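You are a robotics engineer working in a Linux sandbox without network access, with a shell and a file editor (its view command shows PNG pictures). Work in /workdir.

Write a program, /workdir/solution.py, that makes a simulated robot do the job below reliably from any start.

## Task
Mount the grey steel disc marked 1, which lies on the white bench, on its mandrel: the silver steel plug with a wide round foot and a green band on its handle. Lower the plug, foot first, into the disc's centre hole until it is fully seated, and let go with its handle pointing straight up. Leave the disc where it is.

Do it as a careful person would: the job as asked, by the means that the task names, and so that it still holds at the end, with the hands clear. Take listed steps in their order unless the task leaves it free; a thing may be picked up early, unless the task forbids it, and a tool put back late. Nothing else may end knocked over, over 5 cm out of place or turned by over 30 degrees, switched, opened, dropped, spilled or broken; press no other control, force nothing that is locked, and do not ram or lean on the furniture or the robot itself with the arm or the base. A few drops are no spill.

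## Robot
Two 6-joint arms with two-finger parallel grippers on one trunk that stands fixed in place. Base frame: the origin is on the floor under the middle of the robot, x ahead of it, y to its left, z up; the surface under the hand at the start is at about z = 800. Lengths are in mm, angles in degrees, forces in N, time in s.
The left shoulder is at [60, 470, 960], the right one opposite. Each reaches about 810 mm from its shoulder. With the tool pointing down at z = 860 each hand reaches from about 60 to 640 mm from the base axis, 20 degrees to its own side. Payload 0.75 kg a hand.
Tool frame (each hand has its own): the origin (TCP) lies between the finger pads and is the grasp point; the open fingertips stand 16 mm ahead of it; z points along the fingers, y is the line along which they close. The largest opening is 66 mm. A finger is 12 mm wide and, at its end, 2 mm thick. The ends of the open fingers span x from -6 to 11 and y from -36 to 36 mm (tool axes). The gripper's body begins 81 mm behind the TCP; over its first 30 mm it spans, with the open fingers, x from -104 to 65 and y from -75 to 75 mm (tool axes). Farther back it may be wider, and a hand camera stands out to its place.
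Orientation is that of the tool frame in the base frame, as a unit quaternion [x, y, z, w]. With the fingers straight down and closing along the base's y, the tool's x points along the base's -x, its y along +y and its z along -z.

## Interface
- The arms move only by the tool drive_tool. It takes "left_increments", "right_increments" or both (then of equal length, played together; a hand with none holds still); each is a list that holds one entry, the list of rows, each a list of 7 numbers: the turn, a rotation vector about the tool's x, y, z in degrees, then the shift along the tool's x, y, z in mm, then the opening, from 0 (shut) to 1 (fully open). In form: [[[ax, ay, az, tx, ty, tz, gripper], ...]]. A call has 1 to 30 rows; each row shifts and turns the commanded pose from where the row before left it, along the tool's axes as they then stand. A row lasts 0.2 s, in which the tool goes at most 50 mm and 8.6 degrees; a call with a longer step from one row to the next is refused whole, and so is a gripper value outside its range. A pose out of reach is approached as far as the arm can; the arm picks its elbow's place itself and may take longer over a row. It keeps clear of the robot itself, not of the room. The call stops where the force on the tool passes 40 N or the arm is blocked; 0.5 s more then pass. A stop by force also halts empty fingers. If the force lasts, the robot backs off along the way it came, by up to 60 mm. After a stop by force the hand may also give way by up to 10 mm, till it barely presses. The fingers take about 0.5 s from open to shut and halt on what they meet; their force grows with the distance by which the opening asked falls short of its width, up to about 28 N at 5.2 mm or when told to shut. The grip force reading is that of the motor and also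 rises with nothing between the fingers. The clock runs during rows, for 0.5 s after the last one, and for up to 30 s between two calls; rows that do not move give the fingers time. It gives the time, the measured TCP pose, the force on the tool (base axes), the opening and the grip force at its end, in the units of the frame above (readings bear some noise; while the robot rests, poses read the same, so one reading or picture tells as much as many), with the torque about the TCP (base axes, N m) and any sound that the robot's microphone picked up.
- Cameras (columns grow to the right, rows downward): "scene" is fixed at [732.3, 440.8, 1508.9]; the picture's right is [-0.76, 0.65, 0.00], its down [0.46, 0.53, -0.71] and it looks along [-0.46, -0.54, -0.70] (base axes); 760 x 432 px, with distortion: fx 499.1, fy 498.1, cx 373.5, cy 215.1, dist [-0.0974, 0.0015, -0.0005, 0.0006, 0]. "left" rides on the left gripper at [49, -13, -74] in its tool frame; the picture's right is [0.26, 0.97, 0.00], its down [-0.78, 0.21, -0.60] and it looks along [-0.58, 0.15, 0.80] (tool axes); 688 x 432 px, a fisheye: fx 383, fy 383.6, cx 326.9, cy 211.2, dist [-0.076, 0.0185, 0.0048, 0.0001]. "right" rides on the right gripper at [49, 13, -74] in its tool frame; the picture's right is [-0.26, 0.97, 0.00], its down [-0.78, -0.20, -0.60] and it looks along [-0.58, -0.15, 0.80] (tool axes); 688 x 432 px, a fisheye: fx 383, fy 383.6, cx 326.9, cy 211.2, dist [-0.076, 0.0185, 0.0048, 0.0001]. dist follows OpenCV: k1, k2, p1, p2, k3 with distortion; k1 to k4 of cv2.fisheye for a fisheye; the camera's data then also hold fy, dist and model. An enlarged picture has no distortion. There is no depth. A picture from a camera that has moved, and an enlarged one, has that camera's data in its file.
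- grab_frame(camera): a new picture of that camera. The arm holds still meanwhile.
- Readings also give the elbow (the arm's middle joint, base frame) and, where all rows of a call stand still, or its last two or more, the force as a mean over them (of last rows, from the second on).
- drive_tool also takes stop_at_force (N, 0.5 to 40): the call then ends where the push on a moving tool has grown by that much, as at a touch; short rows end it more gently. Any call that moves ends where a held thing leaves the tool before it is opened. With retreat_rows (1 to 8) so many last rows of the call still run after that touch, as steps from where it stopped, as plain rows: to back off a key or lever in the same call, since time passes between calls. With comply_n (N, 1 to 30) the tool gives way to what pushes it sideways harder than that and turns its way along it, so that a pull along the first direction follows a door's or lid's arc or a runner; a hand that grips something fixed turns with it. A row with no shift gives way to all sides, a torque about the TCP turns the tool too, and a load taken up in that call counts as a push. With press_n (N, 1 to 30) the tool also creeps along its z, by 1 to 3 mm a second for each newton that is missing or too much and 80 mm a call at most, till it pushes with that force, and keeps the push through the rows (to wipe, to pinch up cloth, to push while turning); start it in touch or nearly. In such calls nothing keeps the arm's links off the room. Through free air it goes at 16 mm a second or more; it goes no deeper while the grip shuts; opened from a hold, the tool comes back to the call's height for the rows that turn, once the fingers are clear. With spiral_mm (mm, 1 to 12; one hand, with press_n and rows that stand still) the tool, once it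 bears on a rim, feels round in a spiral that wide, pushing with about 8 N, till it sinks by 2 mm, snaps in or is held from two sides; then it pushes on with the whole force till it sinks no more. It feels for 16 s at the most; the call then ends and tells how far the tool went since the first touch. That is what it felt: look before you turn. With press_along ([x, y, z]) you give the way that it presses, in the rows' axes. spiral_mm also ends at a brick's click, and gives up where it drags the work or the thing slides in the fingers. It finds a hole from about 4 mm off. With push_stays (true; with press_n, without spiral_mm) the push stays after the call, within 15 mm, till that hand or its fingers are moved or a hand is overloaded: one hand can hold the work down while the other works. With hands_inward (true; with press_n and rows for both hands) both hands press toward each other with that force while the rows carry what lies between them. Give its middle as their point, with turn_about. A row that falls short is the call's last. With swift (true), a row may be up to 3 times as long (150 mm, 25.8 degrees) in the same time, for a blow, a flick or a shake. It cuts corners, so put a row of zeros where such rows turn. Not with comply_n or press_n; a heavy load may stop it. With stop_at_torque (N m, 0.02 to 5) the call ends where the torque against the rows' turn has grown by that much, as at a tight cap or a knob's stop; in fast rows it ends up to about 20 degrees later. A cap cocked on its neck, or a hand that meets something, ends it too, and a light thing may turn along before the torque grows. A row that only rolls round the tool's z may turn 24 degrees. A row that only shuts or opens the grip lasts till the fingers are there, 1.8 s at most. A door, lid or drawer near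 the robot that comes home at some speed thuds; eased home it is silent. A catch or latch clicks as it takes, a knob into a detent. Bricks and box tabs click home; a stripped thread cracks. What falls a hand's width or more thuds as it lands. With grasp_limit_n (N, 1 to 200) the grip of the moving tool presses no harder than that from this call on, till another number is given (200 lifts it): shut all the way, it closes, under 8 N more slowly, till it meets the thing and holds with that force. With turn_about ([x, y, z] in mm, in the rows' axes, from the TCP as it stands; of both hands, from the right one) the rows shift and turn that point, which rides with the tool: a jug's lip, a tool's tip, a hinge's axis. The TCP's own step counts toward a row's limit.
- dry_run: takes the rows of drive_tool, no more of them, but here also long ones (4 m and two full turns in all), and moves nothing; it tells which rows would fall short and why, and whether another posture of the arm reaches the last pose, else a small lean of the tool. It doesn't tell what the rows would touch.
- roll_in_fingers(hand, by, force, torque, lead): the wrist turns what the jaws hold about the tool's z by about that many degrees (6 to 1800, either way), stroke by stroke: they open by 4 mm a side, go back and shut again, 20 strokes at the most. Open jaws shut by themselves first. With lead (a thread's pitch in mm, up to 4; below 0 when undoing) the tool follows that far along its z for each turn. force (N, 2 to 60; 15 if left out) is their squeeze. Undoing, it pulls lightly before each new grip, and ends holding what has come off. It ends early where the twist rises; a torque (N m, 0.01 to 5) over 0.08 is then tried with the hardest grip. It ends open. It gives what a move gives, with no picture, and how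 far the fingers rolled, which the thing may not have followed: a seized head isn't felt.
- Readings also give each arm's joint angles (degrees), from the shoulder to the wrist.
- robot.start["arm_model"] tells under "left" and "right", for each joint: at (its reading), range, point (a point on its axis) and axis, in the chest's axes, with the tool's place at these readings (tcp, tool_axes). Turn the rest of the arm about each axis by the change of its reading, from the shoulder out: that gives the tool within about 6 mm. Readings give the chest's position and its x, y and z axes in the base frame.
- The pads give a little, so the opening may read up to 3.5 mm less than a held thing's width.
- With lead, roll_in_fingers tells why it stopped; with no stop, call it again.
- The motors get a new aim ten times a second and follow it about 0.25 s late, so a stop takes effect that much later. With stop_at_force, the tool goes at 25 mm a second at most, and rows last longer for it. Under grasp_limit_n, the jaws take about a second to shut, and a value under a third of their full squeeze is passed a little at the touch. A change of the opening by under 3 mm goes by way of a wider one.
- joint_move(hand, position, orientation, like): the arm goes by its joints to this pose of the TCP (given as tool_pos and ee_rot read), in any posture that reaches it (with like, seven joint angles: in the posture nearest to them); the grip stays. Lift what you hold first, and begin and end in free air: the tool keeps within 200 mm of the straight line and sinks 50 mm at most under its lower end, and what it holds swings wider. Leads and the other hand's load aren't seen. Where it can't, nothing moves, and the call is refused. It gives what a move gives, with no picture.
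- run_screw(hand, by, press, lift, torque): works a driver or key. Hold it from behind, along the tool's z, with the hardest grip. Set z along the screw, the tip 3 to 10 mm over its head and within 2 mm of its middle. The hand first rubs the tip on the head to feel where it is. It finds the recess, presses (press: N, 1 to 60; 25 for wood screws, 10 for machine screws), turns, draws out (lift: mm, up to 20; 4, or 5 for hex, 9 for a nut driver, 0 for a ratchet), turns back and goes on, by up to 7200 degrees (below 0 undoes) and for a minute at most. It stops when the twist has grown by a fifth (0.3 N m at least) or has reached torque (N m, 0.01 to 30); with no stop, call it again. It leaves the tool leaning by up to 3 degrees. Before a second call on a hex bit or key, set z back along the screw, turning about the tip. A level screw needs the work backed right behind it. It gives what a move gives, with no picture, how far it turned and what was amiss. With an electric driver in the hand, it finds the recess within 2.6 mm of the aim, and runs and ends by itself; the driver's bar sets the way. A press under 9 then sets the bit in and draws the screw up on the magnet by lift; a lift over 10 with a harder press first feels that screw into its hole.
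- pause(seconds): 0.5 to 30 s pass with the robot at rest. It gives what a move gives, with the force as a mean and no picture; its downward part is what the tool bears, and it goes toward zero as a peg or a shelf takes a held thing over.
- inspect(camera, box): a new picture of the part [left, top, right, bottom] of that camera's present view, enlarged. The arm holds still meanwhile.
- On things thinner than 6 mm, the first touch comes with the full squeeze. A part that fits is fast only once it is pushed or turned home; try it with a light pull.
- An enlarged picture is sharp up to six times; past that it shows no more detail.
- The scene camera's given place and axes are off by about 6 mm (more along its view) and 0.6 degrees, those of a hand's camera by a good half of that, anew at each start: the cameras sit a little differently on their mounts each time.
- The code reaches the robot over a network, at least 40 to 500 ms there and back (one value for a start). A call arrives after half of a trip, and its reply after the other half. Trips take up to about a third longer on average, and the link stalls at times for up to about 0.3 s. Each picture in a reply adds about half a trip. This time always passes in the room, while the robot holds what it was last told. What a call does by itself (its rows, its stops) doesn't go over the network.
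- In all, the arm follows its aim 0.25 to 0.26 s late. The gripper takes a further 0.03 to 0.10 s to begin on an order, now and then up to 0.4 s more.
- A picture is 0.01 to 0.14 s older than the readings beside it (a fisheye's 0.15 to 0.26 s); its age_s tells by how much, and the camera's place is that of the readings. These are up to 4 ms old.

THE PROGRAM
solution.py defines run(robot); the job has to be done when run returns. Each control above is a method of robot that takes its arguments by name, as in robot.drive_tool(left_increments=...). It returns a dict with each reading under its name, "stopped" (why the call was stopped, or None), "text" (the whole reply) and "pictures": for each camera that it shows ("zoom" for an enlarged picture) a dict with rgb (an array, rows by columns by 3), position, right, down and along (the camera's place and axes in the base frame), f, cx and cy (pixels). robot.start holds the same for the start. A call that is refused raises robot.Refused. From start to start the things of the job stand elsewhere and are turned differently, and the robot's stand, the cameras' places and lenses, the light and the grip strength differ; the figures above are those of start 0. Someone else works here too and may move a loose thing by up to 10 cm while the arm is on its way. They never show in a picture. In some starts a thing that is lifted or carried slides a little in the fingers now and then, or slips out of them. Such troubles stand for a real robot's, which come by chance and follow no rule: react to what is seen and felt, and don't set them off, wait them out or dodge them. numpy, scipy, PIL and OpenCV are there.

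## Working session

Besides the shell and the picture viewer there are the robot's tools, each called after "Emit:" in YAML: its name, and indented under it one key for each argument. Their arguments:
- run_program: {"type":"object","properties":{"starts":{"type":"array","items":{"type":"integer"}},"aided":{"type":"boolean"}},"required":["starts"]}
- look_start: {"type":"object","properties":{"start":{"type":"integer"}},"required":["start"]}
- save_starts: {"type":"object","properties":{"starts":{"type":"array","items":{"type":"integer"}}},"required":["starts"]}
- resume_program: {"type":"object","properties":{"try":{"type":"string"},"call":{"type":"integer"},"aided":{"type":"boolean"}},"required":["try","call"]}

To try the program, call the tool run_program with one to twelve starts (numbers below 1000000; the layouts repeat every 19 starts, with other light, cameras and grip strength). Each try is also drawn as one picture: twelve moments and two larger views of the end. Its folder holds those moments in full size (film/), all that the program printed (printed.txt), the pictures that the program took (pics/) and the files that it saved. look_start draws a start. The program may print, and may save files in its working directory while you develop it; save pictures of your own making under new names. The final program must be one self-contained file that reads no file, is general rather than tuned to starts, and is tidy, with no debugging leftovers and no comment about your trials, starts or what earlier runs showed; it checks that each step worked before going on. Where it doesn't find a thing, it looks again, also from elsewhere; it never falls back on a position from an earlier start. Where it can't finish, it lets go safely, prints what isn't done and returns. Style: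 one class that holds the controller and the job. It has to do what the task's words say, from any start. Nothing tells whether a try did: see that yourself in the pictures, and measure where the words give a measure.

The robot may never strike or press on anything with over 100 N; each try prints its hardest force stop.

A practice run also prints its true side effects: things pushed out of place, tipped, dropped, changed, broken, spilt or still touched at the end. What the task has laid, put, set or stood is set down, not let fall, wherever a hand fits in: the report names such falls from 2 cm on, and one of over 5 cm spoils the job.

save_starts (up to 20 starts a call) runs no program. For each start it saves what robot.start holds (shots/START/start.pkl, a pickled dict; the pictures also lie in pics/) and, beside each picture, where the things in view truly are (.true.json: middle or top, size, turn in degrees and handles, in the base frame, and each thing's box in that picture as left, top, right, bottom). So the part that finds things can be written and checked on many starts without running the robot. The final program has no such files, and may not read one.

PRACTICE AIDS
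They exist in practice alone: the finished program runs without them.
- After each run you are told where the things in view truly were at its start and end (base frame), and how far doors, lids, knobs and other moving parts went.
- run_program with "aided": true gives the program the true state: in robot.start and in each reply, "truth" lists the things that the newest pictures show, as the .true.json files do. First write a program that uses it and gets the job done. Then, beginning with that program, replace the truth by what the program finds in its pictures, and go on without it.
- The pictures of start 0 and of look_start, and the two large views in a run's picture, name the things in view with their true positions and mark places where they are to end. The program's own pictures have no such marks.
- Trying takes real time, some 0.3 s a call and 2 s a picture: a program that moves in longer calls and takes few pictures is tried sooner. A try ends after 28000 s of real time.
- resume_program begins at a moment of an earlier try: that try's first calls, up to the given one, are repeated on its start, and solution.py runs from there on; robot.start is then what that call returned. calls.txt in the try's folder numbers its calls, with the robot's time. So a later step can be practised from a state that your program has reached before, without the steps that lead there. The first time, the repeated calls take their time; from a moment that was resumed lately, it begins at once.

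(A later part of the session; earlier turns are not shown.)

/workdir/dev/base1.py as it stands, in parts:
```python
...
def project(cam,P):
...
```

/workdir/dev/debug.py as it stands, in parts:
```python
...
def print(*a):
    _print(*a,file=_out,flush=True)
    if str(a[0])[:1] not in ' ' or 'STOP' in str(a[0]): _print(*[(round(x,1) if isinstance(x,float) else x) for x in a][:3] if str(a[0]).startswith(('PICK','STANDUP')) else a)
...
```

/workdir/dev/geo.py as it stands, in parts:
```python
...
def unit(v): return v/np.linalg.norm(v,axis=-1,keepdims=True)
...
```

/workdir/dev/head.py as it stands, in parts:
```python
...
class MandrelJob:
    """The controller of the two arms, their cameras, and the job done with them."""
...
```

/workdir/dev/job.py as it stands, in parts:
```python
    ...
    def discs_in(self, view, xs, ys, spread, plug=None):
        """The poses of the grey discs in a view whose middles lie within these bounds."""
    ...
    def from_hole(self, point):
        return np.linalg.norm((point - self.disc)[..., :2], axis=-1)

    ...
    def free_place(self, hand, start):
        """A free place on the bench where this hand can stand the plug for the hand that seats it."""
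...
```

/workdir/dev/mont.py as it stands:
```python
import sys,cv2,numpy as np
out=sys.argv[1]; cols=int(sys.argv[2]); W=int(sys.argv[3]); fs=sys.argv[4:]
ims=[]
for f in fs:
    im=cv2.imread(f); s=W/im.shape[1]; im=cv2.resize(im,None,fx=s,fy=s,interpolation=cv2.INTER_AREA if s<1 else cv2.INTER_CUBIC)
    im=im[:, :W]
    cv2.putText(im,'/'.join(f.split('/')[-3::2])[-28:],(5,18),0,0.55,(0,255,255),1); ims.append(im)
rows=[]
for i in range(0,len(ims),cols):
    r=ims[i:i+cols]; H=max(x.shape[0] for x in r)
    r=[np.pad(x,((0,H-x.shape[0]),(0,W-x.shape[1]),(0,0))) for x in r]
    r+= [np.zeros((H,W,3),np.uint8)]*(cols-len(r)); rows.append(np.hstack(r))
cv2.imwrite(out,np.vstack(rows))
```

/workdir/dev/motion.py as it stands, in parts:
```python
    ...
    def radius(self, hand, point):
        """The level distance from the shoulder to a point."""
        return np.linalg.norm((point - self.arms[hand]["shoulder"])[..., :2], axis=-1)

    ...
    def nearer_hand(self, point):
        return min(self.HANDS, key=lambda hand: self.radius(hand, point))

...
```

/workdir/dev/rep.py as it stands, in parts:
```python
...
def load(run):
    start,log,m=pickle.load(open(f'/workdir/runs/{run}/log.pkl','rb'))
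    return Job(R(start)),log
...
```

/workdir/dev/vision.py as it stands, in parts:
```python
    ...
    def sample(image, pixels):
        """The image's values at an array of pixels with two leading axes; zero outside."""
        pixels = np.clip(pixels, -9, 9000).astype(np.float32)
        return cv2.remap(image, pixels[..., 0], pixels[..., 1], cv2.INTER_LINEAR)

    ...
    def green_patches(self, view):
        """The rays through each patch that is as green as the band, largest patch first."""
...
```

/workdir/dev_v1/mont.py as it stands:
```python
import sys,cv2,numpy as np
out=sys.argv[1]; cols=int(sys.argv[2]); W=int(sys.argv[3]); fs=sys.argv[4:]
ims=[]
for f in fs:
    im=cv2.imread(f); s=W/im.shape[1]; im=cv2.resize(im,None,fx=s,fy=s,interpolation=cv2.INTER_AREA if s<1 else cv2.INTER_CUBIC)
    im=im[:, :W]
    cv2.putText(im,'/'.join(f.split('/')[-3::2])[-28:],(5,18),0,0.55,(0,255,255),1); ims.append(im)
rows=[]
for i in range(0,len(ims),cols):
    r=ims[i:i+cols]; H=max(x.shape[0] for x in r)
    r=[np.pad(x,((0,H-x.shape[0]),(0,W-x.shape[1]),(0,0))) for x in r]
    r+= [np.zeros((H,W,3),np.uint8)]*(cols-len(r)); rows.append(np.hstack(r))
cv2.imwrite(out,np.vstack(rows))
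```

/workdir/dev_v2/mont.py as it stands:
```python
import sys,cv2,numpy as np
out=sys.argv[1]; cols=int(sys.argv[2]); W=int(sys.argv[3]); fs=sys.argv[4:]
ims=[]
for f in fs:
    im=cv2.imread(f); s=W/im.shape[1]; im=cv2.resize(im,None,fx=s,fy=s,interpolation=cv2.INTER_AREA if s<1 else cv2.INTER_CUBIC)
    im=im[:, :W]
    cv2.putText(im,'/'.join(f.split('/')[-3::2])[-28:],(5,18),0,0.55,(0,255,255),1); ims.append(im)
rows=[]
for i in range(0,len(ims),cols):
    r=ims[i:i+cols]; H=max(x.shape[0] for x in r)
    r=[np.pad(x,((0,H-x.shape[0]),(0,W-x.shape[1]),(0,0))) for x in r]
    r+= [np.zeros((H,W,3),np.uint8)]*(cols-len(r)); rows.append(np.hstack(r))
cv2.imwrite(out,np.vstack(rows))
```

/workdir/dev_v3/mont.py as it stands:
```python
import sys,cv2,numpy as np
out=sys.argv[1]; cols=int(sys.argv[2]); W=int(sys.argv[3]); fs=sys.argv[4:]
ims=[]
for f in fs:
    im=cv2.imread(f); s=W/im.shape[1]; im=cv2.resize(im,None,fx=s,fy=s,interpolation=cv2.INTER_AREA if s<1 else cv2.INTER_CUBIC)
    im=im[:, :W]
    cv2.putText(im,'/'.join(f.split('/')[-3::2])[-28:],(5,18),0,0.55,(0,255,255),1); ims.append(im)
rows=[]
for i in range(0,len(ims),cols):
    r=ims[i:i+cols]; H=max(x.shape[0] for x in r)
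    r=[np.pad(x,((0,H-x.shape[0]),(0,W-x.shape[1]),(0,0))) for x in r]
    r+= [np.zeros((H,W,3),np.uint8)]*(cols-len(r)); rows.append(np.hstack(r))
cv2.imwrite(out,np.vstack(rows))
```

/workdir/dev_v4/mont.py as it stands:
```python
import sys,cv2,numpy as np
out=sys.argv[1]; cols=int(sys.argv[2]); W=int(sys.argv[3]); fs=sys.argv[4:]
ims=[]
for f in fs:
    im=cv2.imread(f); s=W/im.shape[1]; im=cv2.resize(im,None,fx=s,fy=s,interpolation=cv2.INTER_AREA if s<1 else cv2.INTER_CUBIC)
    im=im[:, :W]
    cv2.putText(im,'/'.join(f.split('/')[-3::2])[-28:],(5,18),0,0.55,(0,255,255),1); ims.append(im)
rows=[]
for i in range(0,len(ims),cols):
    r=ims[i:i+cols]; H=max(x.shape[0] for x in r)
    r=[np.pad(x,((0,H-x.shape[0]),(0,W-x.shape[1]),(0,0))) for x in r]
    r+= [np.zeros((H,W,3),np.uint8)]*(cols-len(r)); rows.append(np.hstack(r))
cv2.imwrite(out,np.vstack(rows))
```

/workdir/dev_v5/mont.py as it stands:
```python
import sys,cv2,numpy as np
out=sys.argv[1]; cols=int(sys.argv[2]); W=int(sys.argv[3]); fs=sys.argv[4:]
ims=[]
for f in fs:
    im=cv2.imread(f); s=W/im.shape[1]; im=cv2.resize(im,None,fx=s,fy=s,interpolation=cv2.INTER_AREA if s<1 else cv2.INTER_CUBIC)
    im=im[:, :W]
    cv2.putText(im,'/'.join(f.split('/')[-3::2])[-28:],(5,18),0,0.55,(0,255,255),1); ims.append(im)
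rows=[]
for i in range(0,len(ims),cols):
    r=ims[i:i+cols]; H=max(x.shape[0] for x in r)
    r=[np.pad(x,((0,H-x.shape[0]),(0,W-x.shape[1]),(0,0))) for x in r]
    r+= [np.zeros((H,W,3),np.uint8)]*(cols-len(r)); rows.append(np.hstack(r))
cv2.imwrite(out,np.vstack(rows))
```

Emit:
save_starts:
  starts: [520,521,522,523,524,525,526,527,528,529,530,531,532,533,534,535,536,537,538,539]

```text
shots/520: start.pkl, pics/000_scene.true.json, pics/000_right.true.json, pics/000_left.true.json
shots/521: start.pkl, pics/000_scene.true.json, pics/000_right.true.json, pics/000_left.true.json
shots/522: start.pkl, pics/000_scene.true.json, pics/000_right.true.json, pics/000_left.true.json
shots/523: start.pkl, pics/000_scene.true.json, pics/000_right.true.json, pics/000_left.true.json
shots/524: start.pkl, pics/000_scene.true.json, pics/000_right.true.json, pics/000_left.true.json
shots/525: start.pkl, pics/000_scene.true.json, pics/000_right.true.json, pics/000_left.true.json
shots/526: start.pkl, pics/000_scene.true.json, pics/000_right.true.json, pics/000_left.true.json
shots/527: start.pkl, pics/000_scene.true.json, pics/000_right.true.json, pics/000_left.true.json
shots/528: start.pkl, pics/000_scene.true.json, pics/000_right.true.json, pics/000_left.true.json
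shots/529: start.pkl, pics/000_scene.true.json, pics/000_right.true.json, pics/000_left.true.json
shots/530: start.pkl, pics/000_scene.true.json, pics/000_right.true.json, pics/000_left.true.json
shots/531: start.pkl, pics/000_scene.true.json, pics/000_right.true.json, pics/000_left.true.json
shots/532: start.pkl, pics/000_scene.true.json, pics/000_right.true.json, pics/000_left.true.json
shots/533: start.pkl, pics/000_scene.true.json, pics/000_right.true.json, pics/000_left.true.json
shots/534: start.pkl, pics/000_scene.true.json, pics/000_right.true.json, pics/000_left.true.json
shots/535: start.pkl, pics/000_scene.true.json, pics/000_right.true.json, pics/000_left.true.json
shots/536: start.pkl, pics/000_scene.true.json, pics/000_right.true.json, pics/000_left.true.json
shots/537: start.pkl, pics/000_scene.true.json, pics/000_right.true.json, pics/000_left.true.json
shots/538: start.pkl, pics/000_scene.true.json, pics/000_right.true.json, pics/000_left.true.json
shots/539: start.pkl, pics/000_scene.true.json, pics/000_right.true.json, pics/000_left.true.json
```

```bash
ls /workdir/shots/500 /workdir/shots/500/pics; head -c 900 /workdir/shots/500/pics/000_scene.true.json; df -h /workdir | tail -1
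```

```text
/workdir/shots/500:
pics
start.pkl

/workdir/shots/500/pics:
000_left.json
000_left.png
000_left.true.json
000_right.json
000_right.png
000_right.true.json
000_scene.json
000_scene.png
000_scene.true.json
{"time_s": 0.0, "things": [{"name": "bore plug", "centre": [581.0, 5.0, 857.0], "size": [54.0, 54.0, 115.0], "yaw": -21.0, "tilt": 0, "foot_top_z": [800.0, 915.0], "box": [386, 333, 423, 394]}, {"name": "bore of disc one", "top": [394.0, 197.0, 800.0], "size": [54.0, 54.0], "yaw": 103.0}, {"name": "steel disc", "centre": [394.0, 197.0, 809.0], "size": [193.0, 193.0, 18.0], "yaw": 136.0, "tilt": 0, "foot_top_z": [800.0, 818.0], "box": [394, 203, 501, 290]}]}/dev/vda        252G  5.8G   76G   8% /
```

Emit:
save_starts:
  starts: [540,541,542,543,544,545,546,547,548,549,550,551,552,553,554,555,556,557,558,559]

```text
shots/540: start.pkl, pics/000_scene.true.json, pics/000_right.true.json, pics/000_left.true.json
shots/541: start.pkl, pics/000_scene.true.json, pics/000_right.true.json, pics/000_left.true.json
shots/542: start.pkl, pics/000_scene.true.json, pics/000_right.true.json, pics/000_left.true.json
shots/543: start.pkl, pics/000_scene.true.json, pics/000_right.true.json, pics/000_left.true.json
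shots/544: start.pkl, pics/000_scene.true.json, pics/000_right.true.json, pics/000_left.true.json
shots/545: start.pkl, pics/000_scene.true.json, pics/000_right.true.json, pics/000_left.true.json
shots/546: start.pkl, pics/000_scene.true.json, pics/000_right.true.json, pics/000_left.true.json
shots/547: start.pkl, pics/000_scene.true.json, pics/000_right.true.json, pics/000_left.true.json
shots/548: start.pkl, pics/000_scene.true.json, pics/000_right.true.json, pics/000_left.true.json
shots/549: start.pkl, pics/000_scene.true.json, pics/000_right.true.json, pics/000_left.true.json
shots/550: start.pkl, pics/000_scene.true.json, pics/000_right.true.json, pics/000_left.true.json
shots/551: start.pkl, pics/000_scene.true.json, pics/000_right.true.json, pics/000_left.true.json
shots/552: start.pkl, pics/000_scene.true.json, pics/000_right.true.json, pics/000_left.true.json
shots/553: start.pkl, pics/000_scene.true.json, pics/000_right.true.json, pics/000_left.true.json
shots/554: start.pkl, pics/000_scene.true.json, pics/000_right.true.json, pics/000_left.true.json
shots/555: start.pkl, pics/000_scene.true.json, pics/000_right.true.json, pics/000_left.true.json
shots/556: start.pkl, pics/000_scene.true.json, pics/000_right.true.json, pics/000_left.true.json
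shots/557: start.pkl, pics/000_scene.true.json, pics/000_right.true.json, pics/000_left.true.json
shots/558: start.pkl, pics/000_scene.true.json, pics/000_right.true.json, pics/000_left.true.json
shots/559: start.pkl, pics/000_scene.true.json, pics/000_right.true.json, pics/000_left.true.json
```

Emit:
save_starts:
  starts: [560,561,562,563,564,565,566,567,568,569,570,571,572,573,574,575,576,577,578,579]

```text
shots/560: start.pkl, pics/000_scene.true.json, pics/000_right.true.json, pics/000_left.true.json
shots/561: start.pkl, pics/000_scene.true.json, pics/000_right.true.json, pics/000_left.true.json
shots/562: start.pkl, pics/000_scene.true.json, pics/000_right.true.json, pics/000_left.true.json
shots/563: start.pkl, pics/000_scene.true.json, pics/000_right.true.json, pics/000_left.true.json
shots/564: start.pkl, pics/000_scene.true.json, pics/000_right.true.json, pics/000_left.true.json
shots/565: start.pkl, pics/000_scene.true.json, pics/000_right.true.json, pics/000_left.true.json
shots/566: start.pkl, pics/000_scene.true.json, pics/000_right.true.json, pics/000_left.true.json
shots/567: start.pkl, pics/000_scene.true.json, pics/000_right.true.json, pics/000_left.true.json
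shots/568: start.pkl, pics/000_scene.true.json, pics/000_right.true.json, pics/000_left.true.json
shots/569: start.pkl, pics/000_scene.true.json, pics/000_right.true.json, pics/000_left.true.json
shots/570: start.pkl, pics/000_scene.true.json, pics/000_right.true.json, pics/000_left.true.json
shots/571: start.pkl, pics/000_scene.true.json, pics/000_right.true.json, pics/000_left.true.json
shots/572: start.pkl, pics/000_scene.true.json, pics/000_right.true.json, pics/000_left.true.json
shots/573: start.pkl, pics/000_scene.true.json, pics/000_right.true.json, pics/000_left.true.json
shots/574: start.pkl, pics/000_scene.true.json, pics/000_right.true.json, pics/000_left.true.json
shots/575: start.pkl, pics/000_scene.true.json, pics/000_right.true.json, pics/000_left.true.json
shots/576: start.pkl, pics/000_scene.true.json, pics/000_right.true.json, pics/000_left.true.json
shots/577: start.pkl, pics/000_scene.true.json, pics/000_right.true.json, pics/000_left.true.json
shots/578: start.pkl, pics/000_scene.true.json, pics/000_right.true.json, pics/000_left.true.json
shots/579: start.pkl, pics/000_scene.true.json, pics/000_right.true.json, pics/000_left.true.json
```

Emit:
save_starts:
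  starts: [580,581,582,583,584,585,586,587,588,589,590,591,592,593,594,595,596,597,598,599]

```text
shots/580: start.pkl, pics/000_scene.true.json, pics/000_right.true.json, pics/000_left.true.json
shots/581: start.pkl, pics/000_scene.true.json, pics/000_right.true.json, pics/000_left.true.json
shots/582: start.pkl, pics/000_scene.true.json, pics/000_right.true.json, pics/000_left.true.json
shots/583: start.pkl, pics/000_scene.true.json, pics/000_right.true.json, pics/000_left.true.json
shots/584: start.pkl, pics/000_scene.true.json, pics/000_right.true.json, pics/000_left.true.json
shots/585: start.pkl, pics/000_scene.true.json, pics/000_right.true.json, pics/000_left.true.json
shots/586: start.pkl, pics/000_scene.true.json, pics/000_right.true.json, pics/000_left.true.json
shots/587: start.pkl, pics/000_scene.true.json, pics/000_right.true.json, pics/000_left.true.json
shots/588: start.pkl, pics/000_scene.true.json, pics/000_right.true.json, pics/000_left.true.json
shots/589: start.pkl, pics/000_scene.true.json, pics/000_right.true.json, pics/000_left.true.json
shots/590: start.pkl, pics/000_scene.true.json, pics/000_right.true.json, pics/000_left.true.json
shots/591: start.pkl, pics/000_scene.true.json, pics/000_right.true.json, pics/000_left.true.json
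shots/592: start.pkl, pics/000_scene.true.json, pics/000_right.true.json, pics/000_left.true.json
shots/593: start.pkl, pics/000_scene.true.json, pics/000_right.true.json, pics/000_left.true.json
shots/594: start.pkl, pics/000_scene.true.json, pics/000_right.true.json, pics/000_left.true.json
shots/595: start.pkl, pics/000_scene.true.json, pics/000_right.true.json, pics/000_left.true.json
shots/596: start.pkl, pics/000_scene.true.json, pics/000_right.true.json, pics/000_left.true.json
shots/597: start.pkl, pics/000_scene.true.json, pics/000_right.true.json, pics/000_left.true.json
shots/598: start.pkl, pics/000_scene.true.json, pics/000_right.true.json, pics/000_left.true.json
shots/599: start.pkl, pics/000_scene.true.json, pics/000_right.true.json, pics/000_left.true.json
```

```bash
cd /workdir/dev; cat > scan.py <<'EOF'
import sys,json,pickle,glob,cv2,numpy as np
src=''.join(open(f'/workdir/dev/{n}.py').read() for n in ('head','motion','vision','job')); exec(src)
np.set_printoptions(precision=0,suppress=True,linewidth=200)
class R: pass
rows=[]
for d in sorted(glob.glob('/workdir/shots/*')):
    s=int(d.split('/')[-1])
    if not os.path.exists(d+'/start.pkl') if (os:=__import__('os')) else 0: continue
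    r=R(); r.start=pickle.load(open(d+'/start.pkl','rb')); J=MandrelJob(r); v=J.bench_view
    T={}
    for c in ('scene','left','right'):
        T.update({t['name']:t for t in json.load(open(f'{d}/pics/000_{c}.true.json'))['things']})
    inscene=[t['name'] for t in json.load(open(f'{d}/pics/000_scene.true.json'))['things']]
    plug=np.array([*T['bore plug']['centre'][:2],800]); disc=np.array(T['bore of disc one']['top'])
    ds=J.discs_in(v,*J.WORK_AREA,J.SCENE_SPREAD); ds=[x for x in ds if np.linalg.norm(x[0]-disc)<40]
    J.disc=np.array([*ds[0][0][:2],800]) if ds else disc
    pl=None
    for rays in J.green_patches(v):
        si=J.unit(rays.mean(0)); p=v['position']+si*(900-v['position'][2])/si[2]
        if np.linalg.norm((p-plug)[:2])<40: pl=p
    st=np.array([*pl[:2],800]) if pl is not None else plug
    h=J.nearer_hand(plug); place=J.free_place(h,st)
    rows.append((v['position'][0],s,v['position'],'disc',(J.disc-disc)[:2] if ds else None,'plug',None if pl is None else (pl-plug)[:2],'place',place[:2],[round(J.radius(k,place)) for k in J.HANDS],round(J.from_hole(place)),round(float(v['rgb'].mean()))))
for r in sorted(rows,key=lambda r:r[0]): print(*r[1:])
EOF
python3 scan.py
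```

```text
15 [-228.  389. 1479.] disc [-0.  2.] plug [ 8. -2.] place [475. 120.] [543, 721] 172 99
586 [-220. -884. 1962.] disc [ 2. 11.] plug None place [355.  15.] [542, 568] 209 106
597 [-120.  353. 1481.] disc [9. 3.] plug [-1.  9.] place [360.  15.] [545, 570] 167 113
589 [-103.  340. 1576.] disc [  9. -11.] plug [ 5. -6.] place [360.  15.] [545, 570] 199 108
521 [ -45.  350. 1548.] disc [6. 3.] plug [2. 8.] place [360.  15.] [545, 570] 166 127
595 [  10. -738. 1705.] disc [-5.  6.] plug None place [375.  25.] [545, 587] 179 106
530 [   53. -1130.  1918.] disc [ 14. -20.] plug None place [325. -25.] [561, 518] 156 109
522 [  64. -792. 1725.] disc [ 6. 27.] plug [ 3. 16.] place [395.  40.] [545, 610] 186 130
5 [ 309.  404. 1589.] disc [ 8. -9.] plug [ 5. -2.] place [370. -20.] [580, 546] 145 119
512 [ 369.  590. 1995.] disc [-0.  7.] plug [-2. 16.] place [360.  15.] [545, 570] 193 106
3 [ 427. -328. 1606.] disc [ 5. -1.] plug None place [415.  45.] [554, 625] 198 108
593 [ 446. -485. 1562.] disc [2. 5.] plug None place [350.  10.] [544, 561] 349 120
557 [ 453. -368. 1595.] disc [-15.  -2.] plug [-15. -12.] place [380.  30.] [544, 594] 165 139
592 [ 530. -432. 1474.] disc [11. -2.] plug [ 12. -17.] place [400.  45.] [544, 617] 200 129
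583 [ 531.  445. 1548.] disc [-1. 16.] plug [ 1. 20.] place [350.  10.] [544, 561] 182 115
531 [ 592.  426. 1580.] disc [ -0. -11.] plug [ 1. -2.] place [360.  15.] [545, 570] 178 100
579 [ 603.  478. 1518.] disc [ 1. -6.] plug [0. 1.] place [390.  30.] [550, 599] 172 101
18 [ 616.  402. 1586.] disc [-4. -2.] plug [-3.  2.] place [360.  15.] [545, 570] 183 100
563 [ 617. -312. 1533.] disc [ 2. -6.] plug [  8. -11.] place [335.   0.] [544, 545] 192 128
591 [ 624.  523. 1599.] disc [-2. 16.] plug [ 2. 18.] place [385.  35.] [543, 601] 283 106
526 [ 631.  502. 1441.] disc [ 4. -1.] plug [ 2. -7.] place [330.   0.] [542, 542] 188 121
1 [ 642.  495. 1571.] disc [10.  2.] plug [10.  5.] place [405.  50.] [544, 624] 251 122
585 [ 645.  700. 1396.] disc [-6.  3.] plug [-7.  4.] place [465. 105.] [545, 703] 187 111
506 [ 649.  273. 1592.] disc [3. 5.] plug [ 5. 11.] place [335.   0.] [544, 545] 202 138
564 [ 651.  283. 1582.] disc [0. 9.] plug [-1. 11.] place [345.  10.] [541, 558] 178 126
514 [ 661.  606. 1472.] disc [-1. 13.] plug [ 1. 22.] place [410.  55.] [543, 631] 255 116
508 [ 662.  517. 1497.] disc [-6. -4.] plug [-4. -3.] place [380.  30.] [544, 594] 187 109
507 [ 668.  397. 1509.] disc [-0.  0.] plug [1. 8.] place [340.   5.] [543, 551] 177 117
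546 [ 671.  472. 1545.] disc [-6.  5.] plug [-8.  5.] place [375.  25.] [545, 587] 201 114
559 [ 671.  334. 1550.] disc [11. 10.] plug [14. 17.] place [355.  15.] [542, 568] 177 120
504 [ 673. -480. 1593.] disc [-20.  -5.] plug [-11. -13.] place [335.   0.] [544, 545] 174 100
17 [ 675. -799. 1690.] disc [0. 4.] plug [ 2. -2.] place [335. -20.] [562, 527] 165 114
16 [ 675.  485. 1461.] disc [8. 3.] plug [12.  6.] place [360.  15.] [545, 570] 205 113
12 [ 684. -403. 1392.] disc [ 6. -3.] plug [ 14. -13.] place [350.  10.] [544, 561] 181 119
511 [ 686.  468. 1411.] disc [-16.  -2.] plug [-9. 13.] place [235. -45.] [544, 460] 220 117
545 [ 688. -280. 1491.] disc [9. 6.] plug [18. -3.] place [355.  15.] [542, 568] 171 101
515 [ 688.  626. 1476.] disc [8. 1.] plug [11.  6.] place [380.  30.] [544, 594] 285 131
572 [ 689. -316. 1560.] disc [11.  2.] plug [20. -7.] place [380.  30.] [544, 594] 288 105
590 [ 691.  674. 1364.] disc [ 5. -4.] plug [8. 1.] place [405.  50.] [544, 624] 244 107
577 [ 705.  478. 1487.] disc [ -0. -15.] plug [  0. -10.] place [325. -35.] [570, 509] 172 110
571 [ 707.  450. 1557.] disc [8. 2.] plug [12.  8.] place [410.  55.] [543, 631] 245 109
501 [ 710.  386. 1562.] disc [-1.  1.] plug [ 5. 16.] place [335. -15.] [558, 532] 164 116
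510 [ 711.  373. 1543.] disc [-2.  5.] plug [-3.  2.] place [360.  15.] [545, 570] 198 109
8 [ 722.  165. 1569.] disc [  3. -12.] plug [ 8. -5.] place [340.   0.] [547, 547] 174 116
10 [ 723.  348. 1510.] disc [8. 5.] plug [ 6. 13.] place [350.  10.] [544, 561] 186 100
567 [ 727.  380. 1598.] disc [  1. -13.] plug [ 7. -3.] place [360.  15.] [545, 570] 191 107
569 [ 732.  270. 1723.] disc [ 6. -3.] plug None place [355.  15.] [542, 568] 191 111
0 [ 732.  441. 1509.] disc [4. 4.] plug [ 5. 12.] place [360.  15.] [545, 570] 208 117
13 [ 734.  326. 1503.] disc [9. 1.] plug [12.  9.] place [345.  10.] [541, 558] 176 127
533 [ 737.  284. 1607.] disc [-7. -4.] plug [2. 2.] place [400.  45.] [544, 617] 248 105
553 [ 738.  646. 1403.] disc [ 1. -1.] plug [ 2. -4.] place [380.  30.] [544, 594] 279 125
548 [ 740.  155. 1774.] disc [-2. -8.] plug [1. 3.] place [360.  15.] [545, 570] 191 130
544 [ 742.  889. 1518.] disc [11. -1.] plug [ 9. -1.] place [335.   0.] [544, 545] 200 133
561 [ 759.  215. 1570.] disc [14.  5.] plug [18. 16.] place [355.  15.] [542, 568] 184 132
552 [ 763.  723. 1815.] disc [-4. -4.] plug [ 2. 11.] place [405.  50.] [543, 624] 243 120
598 [ 764.  246. 1711.] disc [-8. -5.] plug [2. 4.] place [380.  30.] [544, 594] 174 103
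560 [ 766. -306. 1551.] disc [-12.  -4.] plug [ -0. -11.] place [380.  30.] [544, 594] 171 137
2 [ 769.  502. 1526.] disc [-12.  -1.] plug [-3.  7.] place [380.  30.] [544, 593] 271 121
525 [ 781.  528. 1832.] disc [-13. -19.] plug [-11. -16.] place [325.  -5.] [544, 535] 183 116
578 [ 792.  294. 1468.] disc [ 0. -1.] plug [6. 7.] place [345.   5.] [545, 554] 176 119
554 [ 802.  558. 1856.] disc [ -3. -19.] plug [  1. -12.] place [385.  30.] [547, 597] 199 115
549 [ 804.  194. 1519.] disc [9. 4.] plug [11. 11.] place [340. -20.] [564, 530] 166 123
558 [ 813.  788. 1622.] disc [ 9. -2.] plug [19. 21.] place [305. -15.] [543, 517] 180 119
6 [ 814.  463. 1451.] disc [ 3. -4.] plug [11.  9.] place [365.  20.] [544, 577] 176 114
568 [  819. -1018.  1924.] disc [-1. 16.] plug [ 5. -6.] place [335. -20.] [562, 528] 176 135
582 [ 823. -256. 1380.] disc [-7.  1.] plug [ 2. -6.] place [335.   0.] [544, 544] 195 99
540 [ 826.   30. 1486.] disc [ 4. -0.] plug [ 7. -0.] place [350.  10.] [544, 561] 172 101
516 [ 827.  818. 1628.] disc [-7.  2.] plug [-1. 15.] place [265. -35.] [545, 481] 319 99
575 [ 831.  370. 1473.] disc [  6. -13.] plug [ 8. -5.] place [385. 220.] [410, 763] 160 111
547 [ 842.  472. 1484.] disc [-5. -6.] plug [1. 3.] place [470. 115.] [542, 714] 168 118
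587 [ 848. -312. 1367.] disc [-8. -4.] plug [  7. -13.] place [320. -15.] [550, 524] 155 132
500 [ 848. -186. 1515.] disc [-15.  -3.] plug [ -1. -10.] place [370.  25.] [542, 584] 169 119
529 [ 858.  444. 1352.] disc [ 4. -5.] plug [ 2. -9.] place [355.  15.] [542, 568] 202 136
535 [ 858.  407. 1542.] disc [ 3. -9.] plug [8. 4.] place [390.  35.] [546, 603] 204 104
4 [ 867.  171. 1622.] disc [17. -5.] plug [19.  4.] place [355.  15.] [542, 568] 342 126
534 [ 875.  325. 1537.] disc [14. -1.] plug [17.  8.] place [395.  40.] [545, 610] 270 109
520 [ 877. -213. 1522.] disc [-13.   3.] plug [ 8. -2.] place [335. -25.] [566, 523] 171 132
518 [ 883.   71. 1554.] disc [17.  7.] plug [16. 12.] place [375. -10.] [574, 558] 152 118
502 [ 890.  262. 1357.] disc [-5.  3.] plug [-3.  3.] place [340.   5.] [543, 552] 179 111
537 [ 896. -258. 1498.] disc [ 6. -1.] plug [14. -6.] place [365. -10.] [569, 552] 145 129
528 [ 914.  405. 1459.] disc [-4.  3.] plug [ 3. 11.] place [480. 125.] [543, 728] 168 119
565 [ 916.   61. 1765.] disc [-15.   1.] plug [-6.  7.] place [375.  25.] [545, 587] 195 106
538 [ 931. -210. 1412.] disc [-4.  1.] plug [ 4. -4.] place [380.  30.] [544, 594] 168 102
9 [ 932.   79. 1490.] disc [4. 7.] plug [11. 11.] place [395.  40.] [545, 610] 172 133
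523 [ 938.  412. 1806.] disc [6. 7.] plug [16. 18.] place [350.  10.] [544, 561] 185 123
599 [ 938.  221. 1394.] disc [ 8. -8.] plug [  1. -13.] place [335.   0.] [545, 545] 198 135
505 [ 942.  298. 1426.] disc [-20.  -7.] plug [-12.   3.] place [360.  15.] [545, 570] 195 143
550 [ 944.  210. 1625.] disc [14.  5.] plug [21. 10.] place [360.  15.] [545, 570] 199 115
532 [  962. -1040.  1874.] disc [-9. -9.] plug [ -7. -14.] place [355.  15.] [542, 568] 192 111
562 [ 964.  715. 1625.] disc [ -5. -18.] plug [ -3. -20.] place [360.  15.] [545, 570] 197 103
580 [ 964.  -25. 1465.] disc [8. 3.] plug [19.  7.] place [350.  10.] [544, 561] 184 118
7 [ 965. -522. 1698.] disc [-6. 34.] plug [ 5. 18.] place [345.  10.] [541, 558] 167 112
596 [ 967.  638. 1698.] disc [ -4. -16.] plug [ 3. -1.] place [325. -30.] [566, 514] 165 103
576 [ 973.  -73. 1423.] disc [ 0. -1.] plug [ 9. -2.] place [380.  30.] [544, 594] 167 91
527 [ 976.  192. 1443.] disc [-4. -2.] plug [2. 4.] place [385.  30.] [547, 596] 188 128
539 [ 983.   85. 1444.] disc [ 0. -2.] plug [10.  3.] place [340. -20.] [564, 530] 164 120
542 [ 988.  655. 1548.] disc [ 2. -1.] plug [ 9. 13.] place [350.  10.] [544, 561] 177 108
503 [ 993.   65. 1670.] disc [ 1. -6.] plug [15. -2.] place [390.  35.] [546, 603] 169 104
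584 [ 993.  222. 1394.] disc [-3.  1.] plug [15. 14.] place [395.  40.] [545, 610] 178 124
594 [1024.  123. 1378.] disc [-3.  1.] plug [7. 6.] place [365. -25.] [581, 540] 152 130
536 [1038.  -67. 1417.] disc [13. 10.] plug [26. 10.] place [360.  15.] [545, 570] 350 110
11 [1041.  268. 1509.] disc [2. 4.] plug [4. 5.] place [360.  15.] [545, 570] 218 122
588 [1042. -539. 1628.] disc [-11.  -2.] plug [  4. -17.] place [355.  15.] [542, 568] 182 131
543 [1043.  300. 1471.] disc [-1. -4.] plug [7. 5.] place [355.  15.] [542, 568] 213 119
574 [1050.   24. 1420.] disc [-12.  -1.] plug [1. 2.] place [350.  10.] [544, 561] 338 127
573 [1057.  467. 1710.] disc [  2. -10.] plug [11. -3.] place [390.  35.] [546, 603] 202 130
556 [1058.  134. 1507.] disc [-9.  8.] plug [ 4. 14.] place [360. -15.] [571, 545] 150 116
524 [ 1058. -1012.  1855.] disc [-9. 25.] plug [-6. 20.] place [355.  15.] [542, 568] 231 135
555 [1061.  322. 1884.] disc [-10.  -9.] plug [8. 4.] place [350.  10.] [544, 561] 332 115
570 [1067. -535. 1619.] disc [12. 11.] plug [18.  4.] place [360.  15.] [545, 570] 219 111
551 [1080.  131. 1550.] disc [-7.  3.] plug [-4.  4.] place [360.  15.] [545, 570] 202 134
14 [1097.   72. 1589.] disc [-10.  -2.] plug [2. 4.] place [380.  30.] [544, 594] 188 109
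517 [1107.  748. 1576.] disc [ 5. -7.] plug [13. 10.] place [350.  10.] [544, 561] 341 115
541 [1117.  134. 1483.] disc [-4. -3.] plug [10.  0.] place [380.  30.] [544, 594] 178 128
581 [1122. -523. 1593.] disc [-11.   8.] plug [ 6. -6.] place [355.  15.] [542, 568] 216 134
566 [1127.  -25. 1658.] disc [-14.  -5.] plug [-1. -6.] place [475. 120.] [543, 722] 165 107
519 [1159. -275. 1538.] disc [-6.  1.] plug [ 8. -6.] place [380.  30.] [544, 594] 168 148
509 [1161. -281. 1624.] disc [-10.   6.] plug [0. 0.] place [485. 130.] [544, 735] 168 117
513 [1221. -270. 1481.] disc [6. 6.] plug [7. 5.] place [360.  15.] [545, 570] 211 130
```

```bash
cd /workdir/dev; cat > scan2.py <<'EOF'
import sys,json,pickle,glob,cv2,numpy as np
src=''.join(open(f'/workdir/dev/{n}.py').read() for n in ('head','motion','vision','job')); exec(src)
class R: pass
fs=[]
for s in sys.argv[1:]:
    d=f'/workdir/shots/{s}'
    r=R(); r.start=pickle.load(open(d+'/start.pkl','rb')); J=MandrelJob(r); v=J.bench_view
    T={}
    for c in ('scene','left','right'):
        T.update({t['name']:t for t in json.load(open(f'{d}/pics/000_{c}.true.json'))['things']})
    plug=np.array([*T['bore plug']['centre'][:2],800]); disc=np.array(T['bore of disc one']['top'])
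    ds=[x for x in J.discs_in(v,*J.WORK_AREA,J.SCENE_SPREAD) if np.linalg.norm(x[0]-disc)<40]
    J.disc=np.array([*ds[0][0][:2],800]); st=plug+J.disc-disc
    place=J.free_place(J.nearer_hand(plug),st); im=v['rgb'][...,::-1].copy()
    a=np.linspace(0,6.28,40)
    for p in J.project(v,place+27*np.column_stack([np.cos(a),np.sin(a),0*a])): cv2.circle(im,tuple(p.astype(int)),1,(0,0,255),-1)
    cv2.putText(im,f'{s} {place[:2]}',(5,420),0,0.7,(0,255,255),2)
    cv2.imwrite(f'/tmp/f{s}.png',im)
EOF
python3 scan2.py 511 516 575 547 509 586 530 558; python3 mont.py /tmp/m.png 2 700 /tmp/f{511,516,575,547,509,586,530,558}.png
```

```text
(no output)
```

View /tmp/m.png

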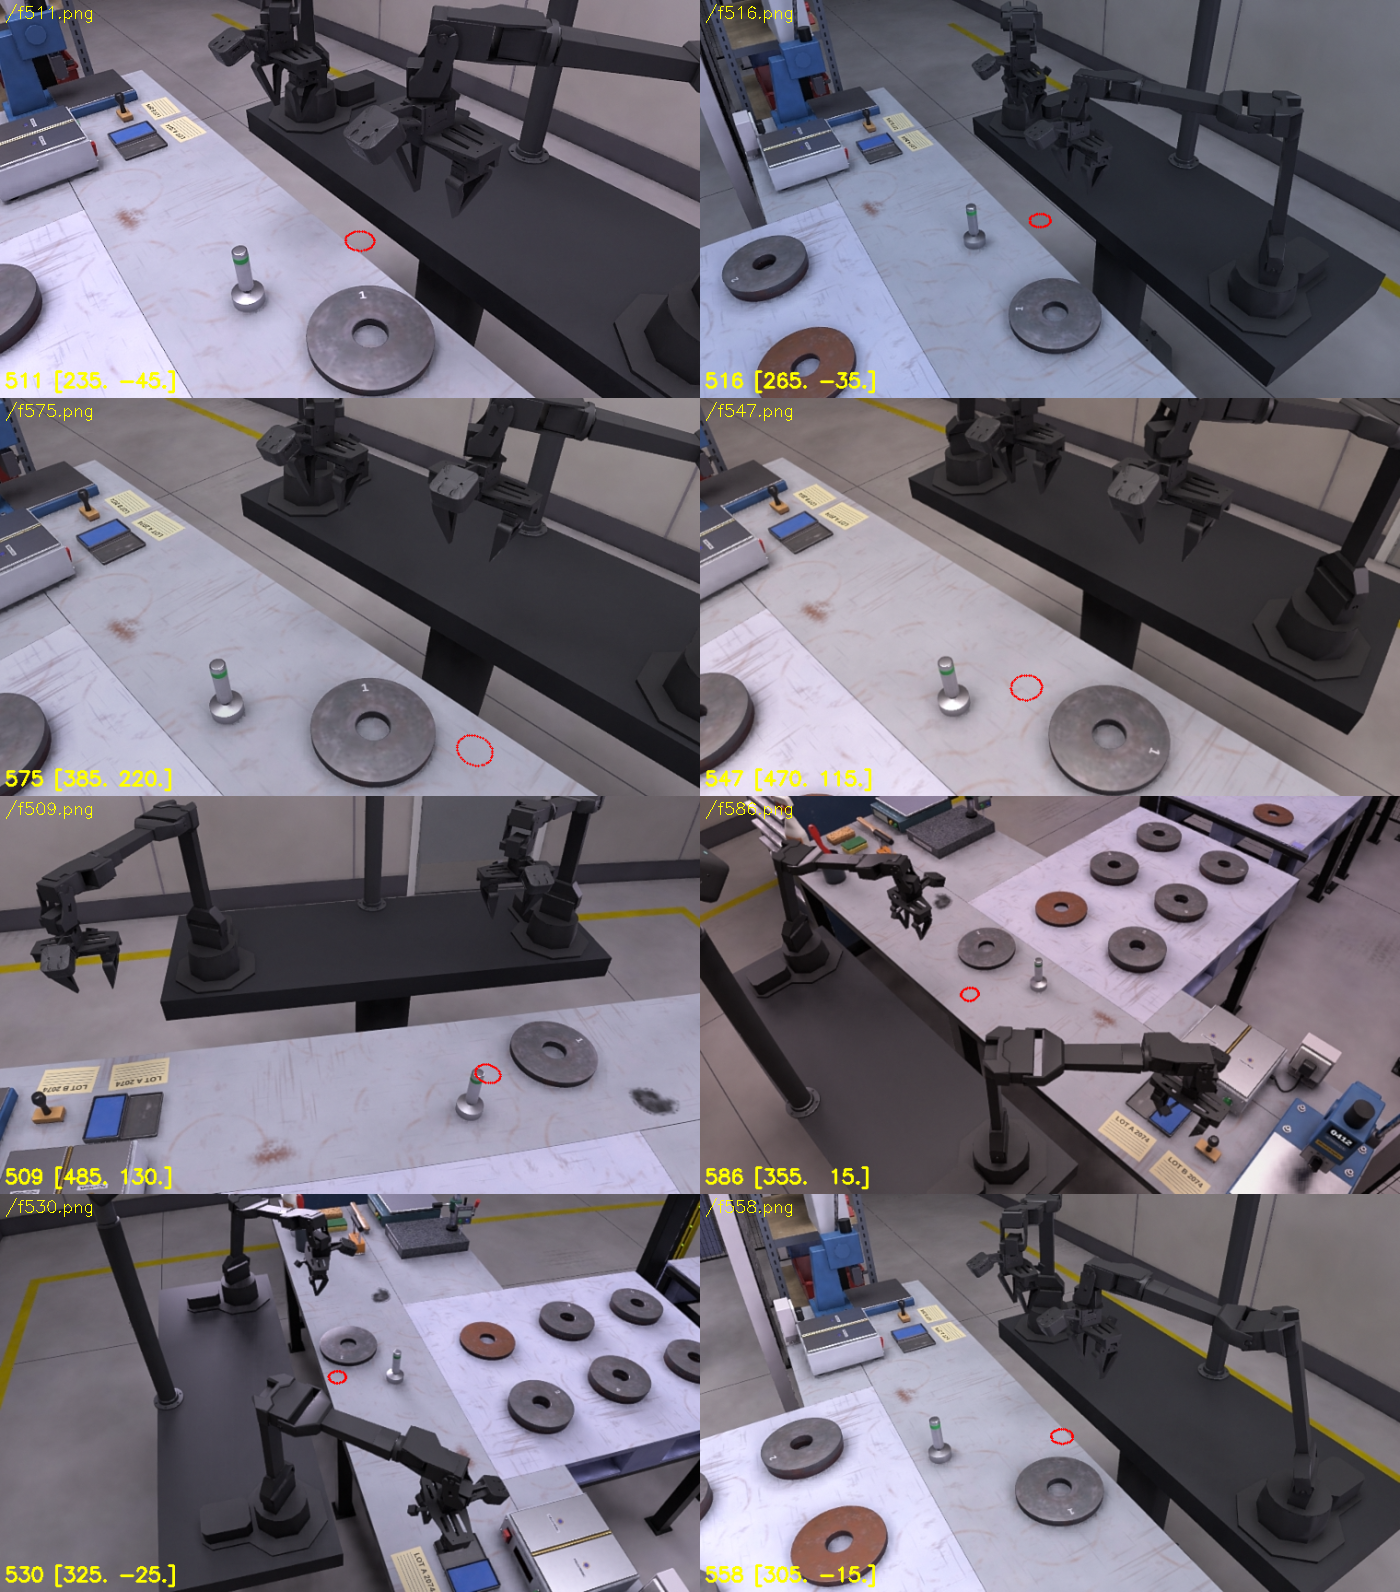

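```bash
cd /workdir/dev; cat > edge.py <<'EOF'
import sys,json,pickle,glob,cv2,numpy as np
src=''.join(open(f'/workdir/dev/{n}.py').read() for n in ('head','motion','vision','job')); exec(src)
np.set_printoptions(precision=2,suppress=True,linewidth=200)
class R: pass
out=[]; D={}
for d in glob.glob('/workdir/shots/*'):
    s=int(d.split('/')[-1])
    r=R(); r.start=pickle.load(open(d+'/start.pkl','rb')); J=MandrelJob(r); v=J.bench_view
    T={}
    for c in ('scene','left','right'):
        T.update({t['name']:t for t in json.load(open(f'{d}/pics/000_{c}.true.json'))['things']})
    plug=np.array([*T['bore plug']['centre'][:2],800]); disc=np.array(T['bore of disc one']['top'])
    ds=[x for x in J.discs_in(v,*J.WORK_AREA,J.SCENE_SPREAD) if np.linalg.norm(x[0]-disc)<40]
    J.disc=np.array([*ds[0][0][:2],800]); D[s]=(J.disc,disc,plug)
    xs=np.arange(180,J.disc[0]-40,2.0); ys=np.arange(-300,301,10.0); sl=np.linspace(-0.1,0.1,41)
    sc=[]
    for k in sl:
        P=np.dstack(np.broadcast_arrays(xs[:,None]+k*ys,ys,800.0)); px=J.project(v,P)
        im=np.log(J.sample(v['image'],px)+20); us=J.sample(v['usable'],px)>0
        g=(im[4:]-im[:-4])*(us[4:]&us[:-4])[...,None]
        sc.append(np.linalg.norm(np.median(g,1),axis=1))
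    sc=np.array(sc); prof=sc.max(0); x=xs[2:-2]
    pk=[i for i in range(1,len(x)-1) if prof[i]>=prof[max(i-4,0):i+5].max() and prof[i]>0.025]
    out.append((s%19,s,round(disc[0]),[(round(x[i]-J.disc[0]+disc[0]),round(sl[sc[:,i].argmax()],3),round(prof[i],2)) for i in pk[::-1]][:3]))
pickle.dump(D,open('/tmp/D.pkl','wb'))
for o in sorted(out): print(*o[:3],*[f'{a}/{b}/{c:.2f}' for a,b,c in o[3]])
EOF
python3 edge.py | paste - - | column -t -s$'\t'
```

```text
bash: column: command not found
```

```bash
cd /workdir/dev; python3 edge.py | paste - - | sed 's/\t/   |   /'
```

```text
0 0 467 268/-0.01/0.58 196/0.0/1.52   |   0 513 467 260/0.02/0.31 230/-0.1/0.15 204/0.015/1.38
0 532 467 267/-0.015/0.45   |   0 551 467 261/0.01/0.36 231/-0.1/0.04 197/0.01/1.52
0 570 467 272/0.0/0.53 206/-0.005/1.51   |   0 589 467 269/-0.005/2.42 253/0.0/0.86 189/-0.005/0.28
1 1 452 318/-0.015/0.80 190/-0.005/1.38   |   1 514 452 319/-0.02/0.44 297/0.1/0.10 191/0.005/0.26
1 533 452 321/0.0/0.95 249/0.015/0.03 231/0.09/0.03   |   1 552 452 320/0.015/0.80 212/0.095/0.25 194/-0.01/0.33
1 571 452 320/-0.02/0.77 196/-0.01/1.51   |   1 590 452 319/-0.005/0.34 245/0.0/0.17 235/0.0/0.17
2 2 558 272/-0.015/0.51 200/-0.005/1.41   |   2 515 558 270/-0.01/0.31 196/-0.005/1.50
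2 534 558 268/0.005/0.49 242/0.01/0.15 232/0.01/0.16   |   2 553 558 265/-0.005/0.27 245/0.065/0.06 227/-0.005/0.16
2 572 558 273/-0.01/1.01 199/-0.01/1.74   |   2 591 558 270/-0.01/0.60 190/-0.005/1.26
3 3 423 321/0.0/0.46 303/0.07/0.04 217/-0.1/0.08   |   3 516 423 321/-0.005/0.36 197/-0.005/1.35
3 535 423 321/-0.005/0.59 255/0.0/0.21 205/0.0/1.81   |   3 554 423 319/0.0/0.99 191/0.005/1.21
3 573 423 322/-0.005/0.50 276/-0.005/0.21 202/-0.005/1.51   |   3 592 423 321/0.01/0.45 193/0.015/1.45
4 4 521 267/0.0/0.77 197/0.0/1.54 169/-0.095/0.05   |   4 517 521 279/0.01/0.23 247/0.1/0.04 217/0.01/1.36
4 536 521 277/0.0/0.33 253/-0.1/0.04 241/0.1/0.03   |   4 555 521 282/0.0/0.63 210/0.0/1.20
4 574 521 276/0.01/0.24 242/-0.1/0.06 220/0.01/1.53   |   4 593 521 268/-0.005/0.87 238/0.03/0.03 184/0.02/0.94
5 5 461 322/0.0/0.87 268/-0.03/0.03 238/0.07/0.03   |   5 518 461 315/0.02/0.94 253/0.01/0.24 199/0.015/1.76
5 537 461 314/0.0/0.76 282/0.0/0.21 196/0.0/1.53   |   5 556 461 327/0.01/0.56 217/0.01/1.42
5 575 461 320/0.01/0.78 300/0.095/0.04 268/0.005/0.24   |   5 594 461 323/0.0/0.47 217/0.0/1.49
6 6 394 273/-0.02/0.35 243/-0.01/0.20 205/-0.015/1.69   |   6 500 394 273/-0.005/0.58 237/-0.005/0.20 205/-0.005/1.55
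6 519 394 276/0.01/0.39 216/0.01/1.51   |   6 538 394 266/0.005/0.45 204/0.0/1.70
6 557 394 271/0.0/0.34 207/-0.075/0.03   |   6 576 394 266/-0.005/0.37 240/0.1/0.03 204/-0.005/1.45
6 595 394 267/-0.01/1.42   |   7 7 395 272/-0.005/0.77 250/-0.1/0.11 224/-0.005/0.19
7 501 395 275/-0.01/1.17 201/-0.01/1.74   |   7 520 395 281/-0.01/0.69 251/-0.01/0.18 235/-0.1/0.07
7 539 395 276/0.005/0.37 218/0.005/1.68   |   7 558 395 277/-0.02/0.31 203/-0.02/1.57 185/0.09/0.05
7 577 395 268/0.01/0.78 196/0.005/1.78   |   7 596 395 278/0.015/0.45 254/0.095/0.09 208/0.01/1.43
8 8 422 269/0.0/0.91 227/0.0/0.04 195/0.0/1.64   |   8 502 422 261/-0.01/0.22 239/0.095/0.03 201/-0.005/1.84
8 521 422 272/-0.005/2.37 226/0.02/0.09 208/-0.055/0.05   |   8 540 422 262/-0.005/0.68 224/-0.005/0.24 210/0.085/0.08
8 559 422 267/0.005/0.96 191/0.0/1.58   |   8 578 422 270/-0.005/0.52 228/-0.005/0.22 202/-0.005/1.72
8 597 422 267/0.0/2.53 247/-0.005/1.03   |   9 9 529 320/0.01/0.83 204/0.01/1.68
9 503 529 323/-0.005/0.74 299/0.1/0.03 265/-0.005/0.22   |   9 522 529 318/0.0/1.53 254/-0.1/0.11
9 541 529 322/-0.025/0.38 216/-0.025/1.47   |   9 560 529 324/0.01/1.14 262/-0.1/0.03 246/-0.045/0.03
9 579 529 319/-0.005/0.76 191/0.005/1.38   |   9 598 529 322/-0.005/0.99 194/-0.01/1.14
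10 10 509 270/0.0/0.80 196/0.01/1.52   |   10 504 509 270/-0.01/0.64 206/-0.075/0.11
10 523 509 274/-0.015/0.77 202/-0.015/1.44   |   10 542 509 274/-0.005/0.15 244/0.1/0.03 208/-0.005/1.55
10 561 509 440/-0.1/0.03 420/-0.08/0.03 272/-0.005/0.99   |   10 580 509 274/-0.01/0.35 212/-0.01/1.55
10 599 509 256/0.02/0.31 194/0.02/1.49   |   11 11 497 260/0.005/0.33 198/0.005/1.50
11 505 497 270/0.005/0.35 238/0.1/0.03 208/0.005/1.57   |   11 524 497 261/0.0/0.53
11 543 497 275/0.0/0.54 215/0.005/1.44   |   11 562 497 263/-0.01/0.28 235/-0.005/0.15 217/0.1/0.08
11 581 497 279/0.0/0.42 251/-0.1/0.04 215/-0.005/1.39   |   12 12 414 272/0.015/0.46 204/0.0/1.90
12 506 414 265/0.005/0.95 185/0.005/1.50   |   12 525 414 313/0.0/0.03 265/-0.005/0.81 247/0.09/0.10
12 544 414 315/-0.02/0.03 267/0.005/0.28 193/0.015/1.47   |   12 563 414 266/0.005/1.05 188/-0.005/1.49
12 582 414 271/-0.005/0.56 205/-0.01/1.90   |   13 13 427 269/0.0/0.64 199/0.0/1.63
13 507 427 268/0.005/0.90 192/0.01/1.59   |   13 526 427 262/-0.02/0.57 186/0.0/1.61
13 545 427 277/0.01/1.12 247/0.055/0.04 237/-0.095/0.04   |   13 564 427 260/0.01/1.09
13 583 427 269/-0.015/0.86 245/0.09/0.03 205/0.07/0.14   |   14 14 442 322/0.0/0.55 210/0.0/1.50
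14 508 442 318/-0.02/0.63   |   14 527 442 320/0.005/0.57 208/0.01/1.72
14 546 442 314/-0.005/0.96   |   14 565 442 319/0.0/0.86
14 584 442 331/-0.005/0.43 225/-0.01/1.71   |   15 15 465 324/0.005/2.62 288/0.005/1.49 252/-0.09/0.04
15 509 465 322/-0.015/0.53 208/-0.02/1.31   |   15 528 465 322/0.0/0.42 208/0.005/1.67
15 547 465 321/-0.005/0.51 295/0.1/0.05 263/0.01/0.20   |   15 566 465 322/-0.005/0.64 208/0.0/1.44
15 585 465 314/0.0/0.34 192/0.01/0.97   |   16 16 523 268/-0.025/0.64 194/-0.01/1.76
16 510 523 258/0.01/0.92   |   16 529 523 260/-0.01/0.29 234/0.1/0.05 200/0.0/1.59
16 548 523 268/0.005/1.16 190/0.005/0.99   |   16 567 523 271/-0.005/0.86 249/-0.035/0.03 195/-0.005/1.39
16 586 523 266/0.0/1.33 186/0.0/0.28   |   17 17 382 268/-0.015/0.70 188/-0.01/1.26
17 511 382 272/-0.005/0.45   |   17 530 382 268/0.005/1.03 222/-0.065/0.16
17 549 382 269/0.0/0.52 199/0.005/1.96   |   17 568 382 275/-0.015/0.57 195/0.005/1.08
17 587 382 278/0.005/0.47 254/-0.1/0.04 216/0.005/1.68   |   18 18 460 216/0.0/0.92 202/0.065/0.64
18 512 460 220/0.0/0.67 186/-0.07/0.11   |   18 531 460 218/0.0/1.33 204/0.065/0.51 190/-0.005/0.30
18 550 460 218/0.06/0.74 206/0.005/1.49   |   18 569 460 216/-0.01/0.83 204/0.05/0.63 190/-0.01/1.15
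18 588 460 213/0.0/1.45   |   
```

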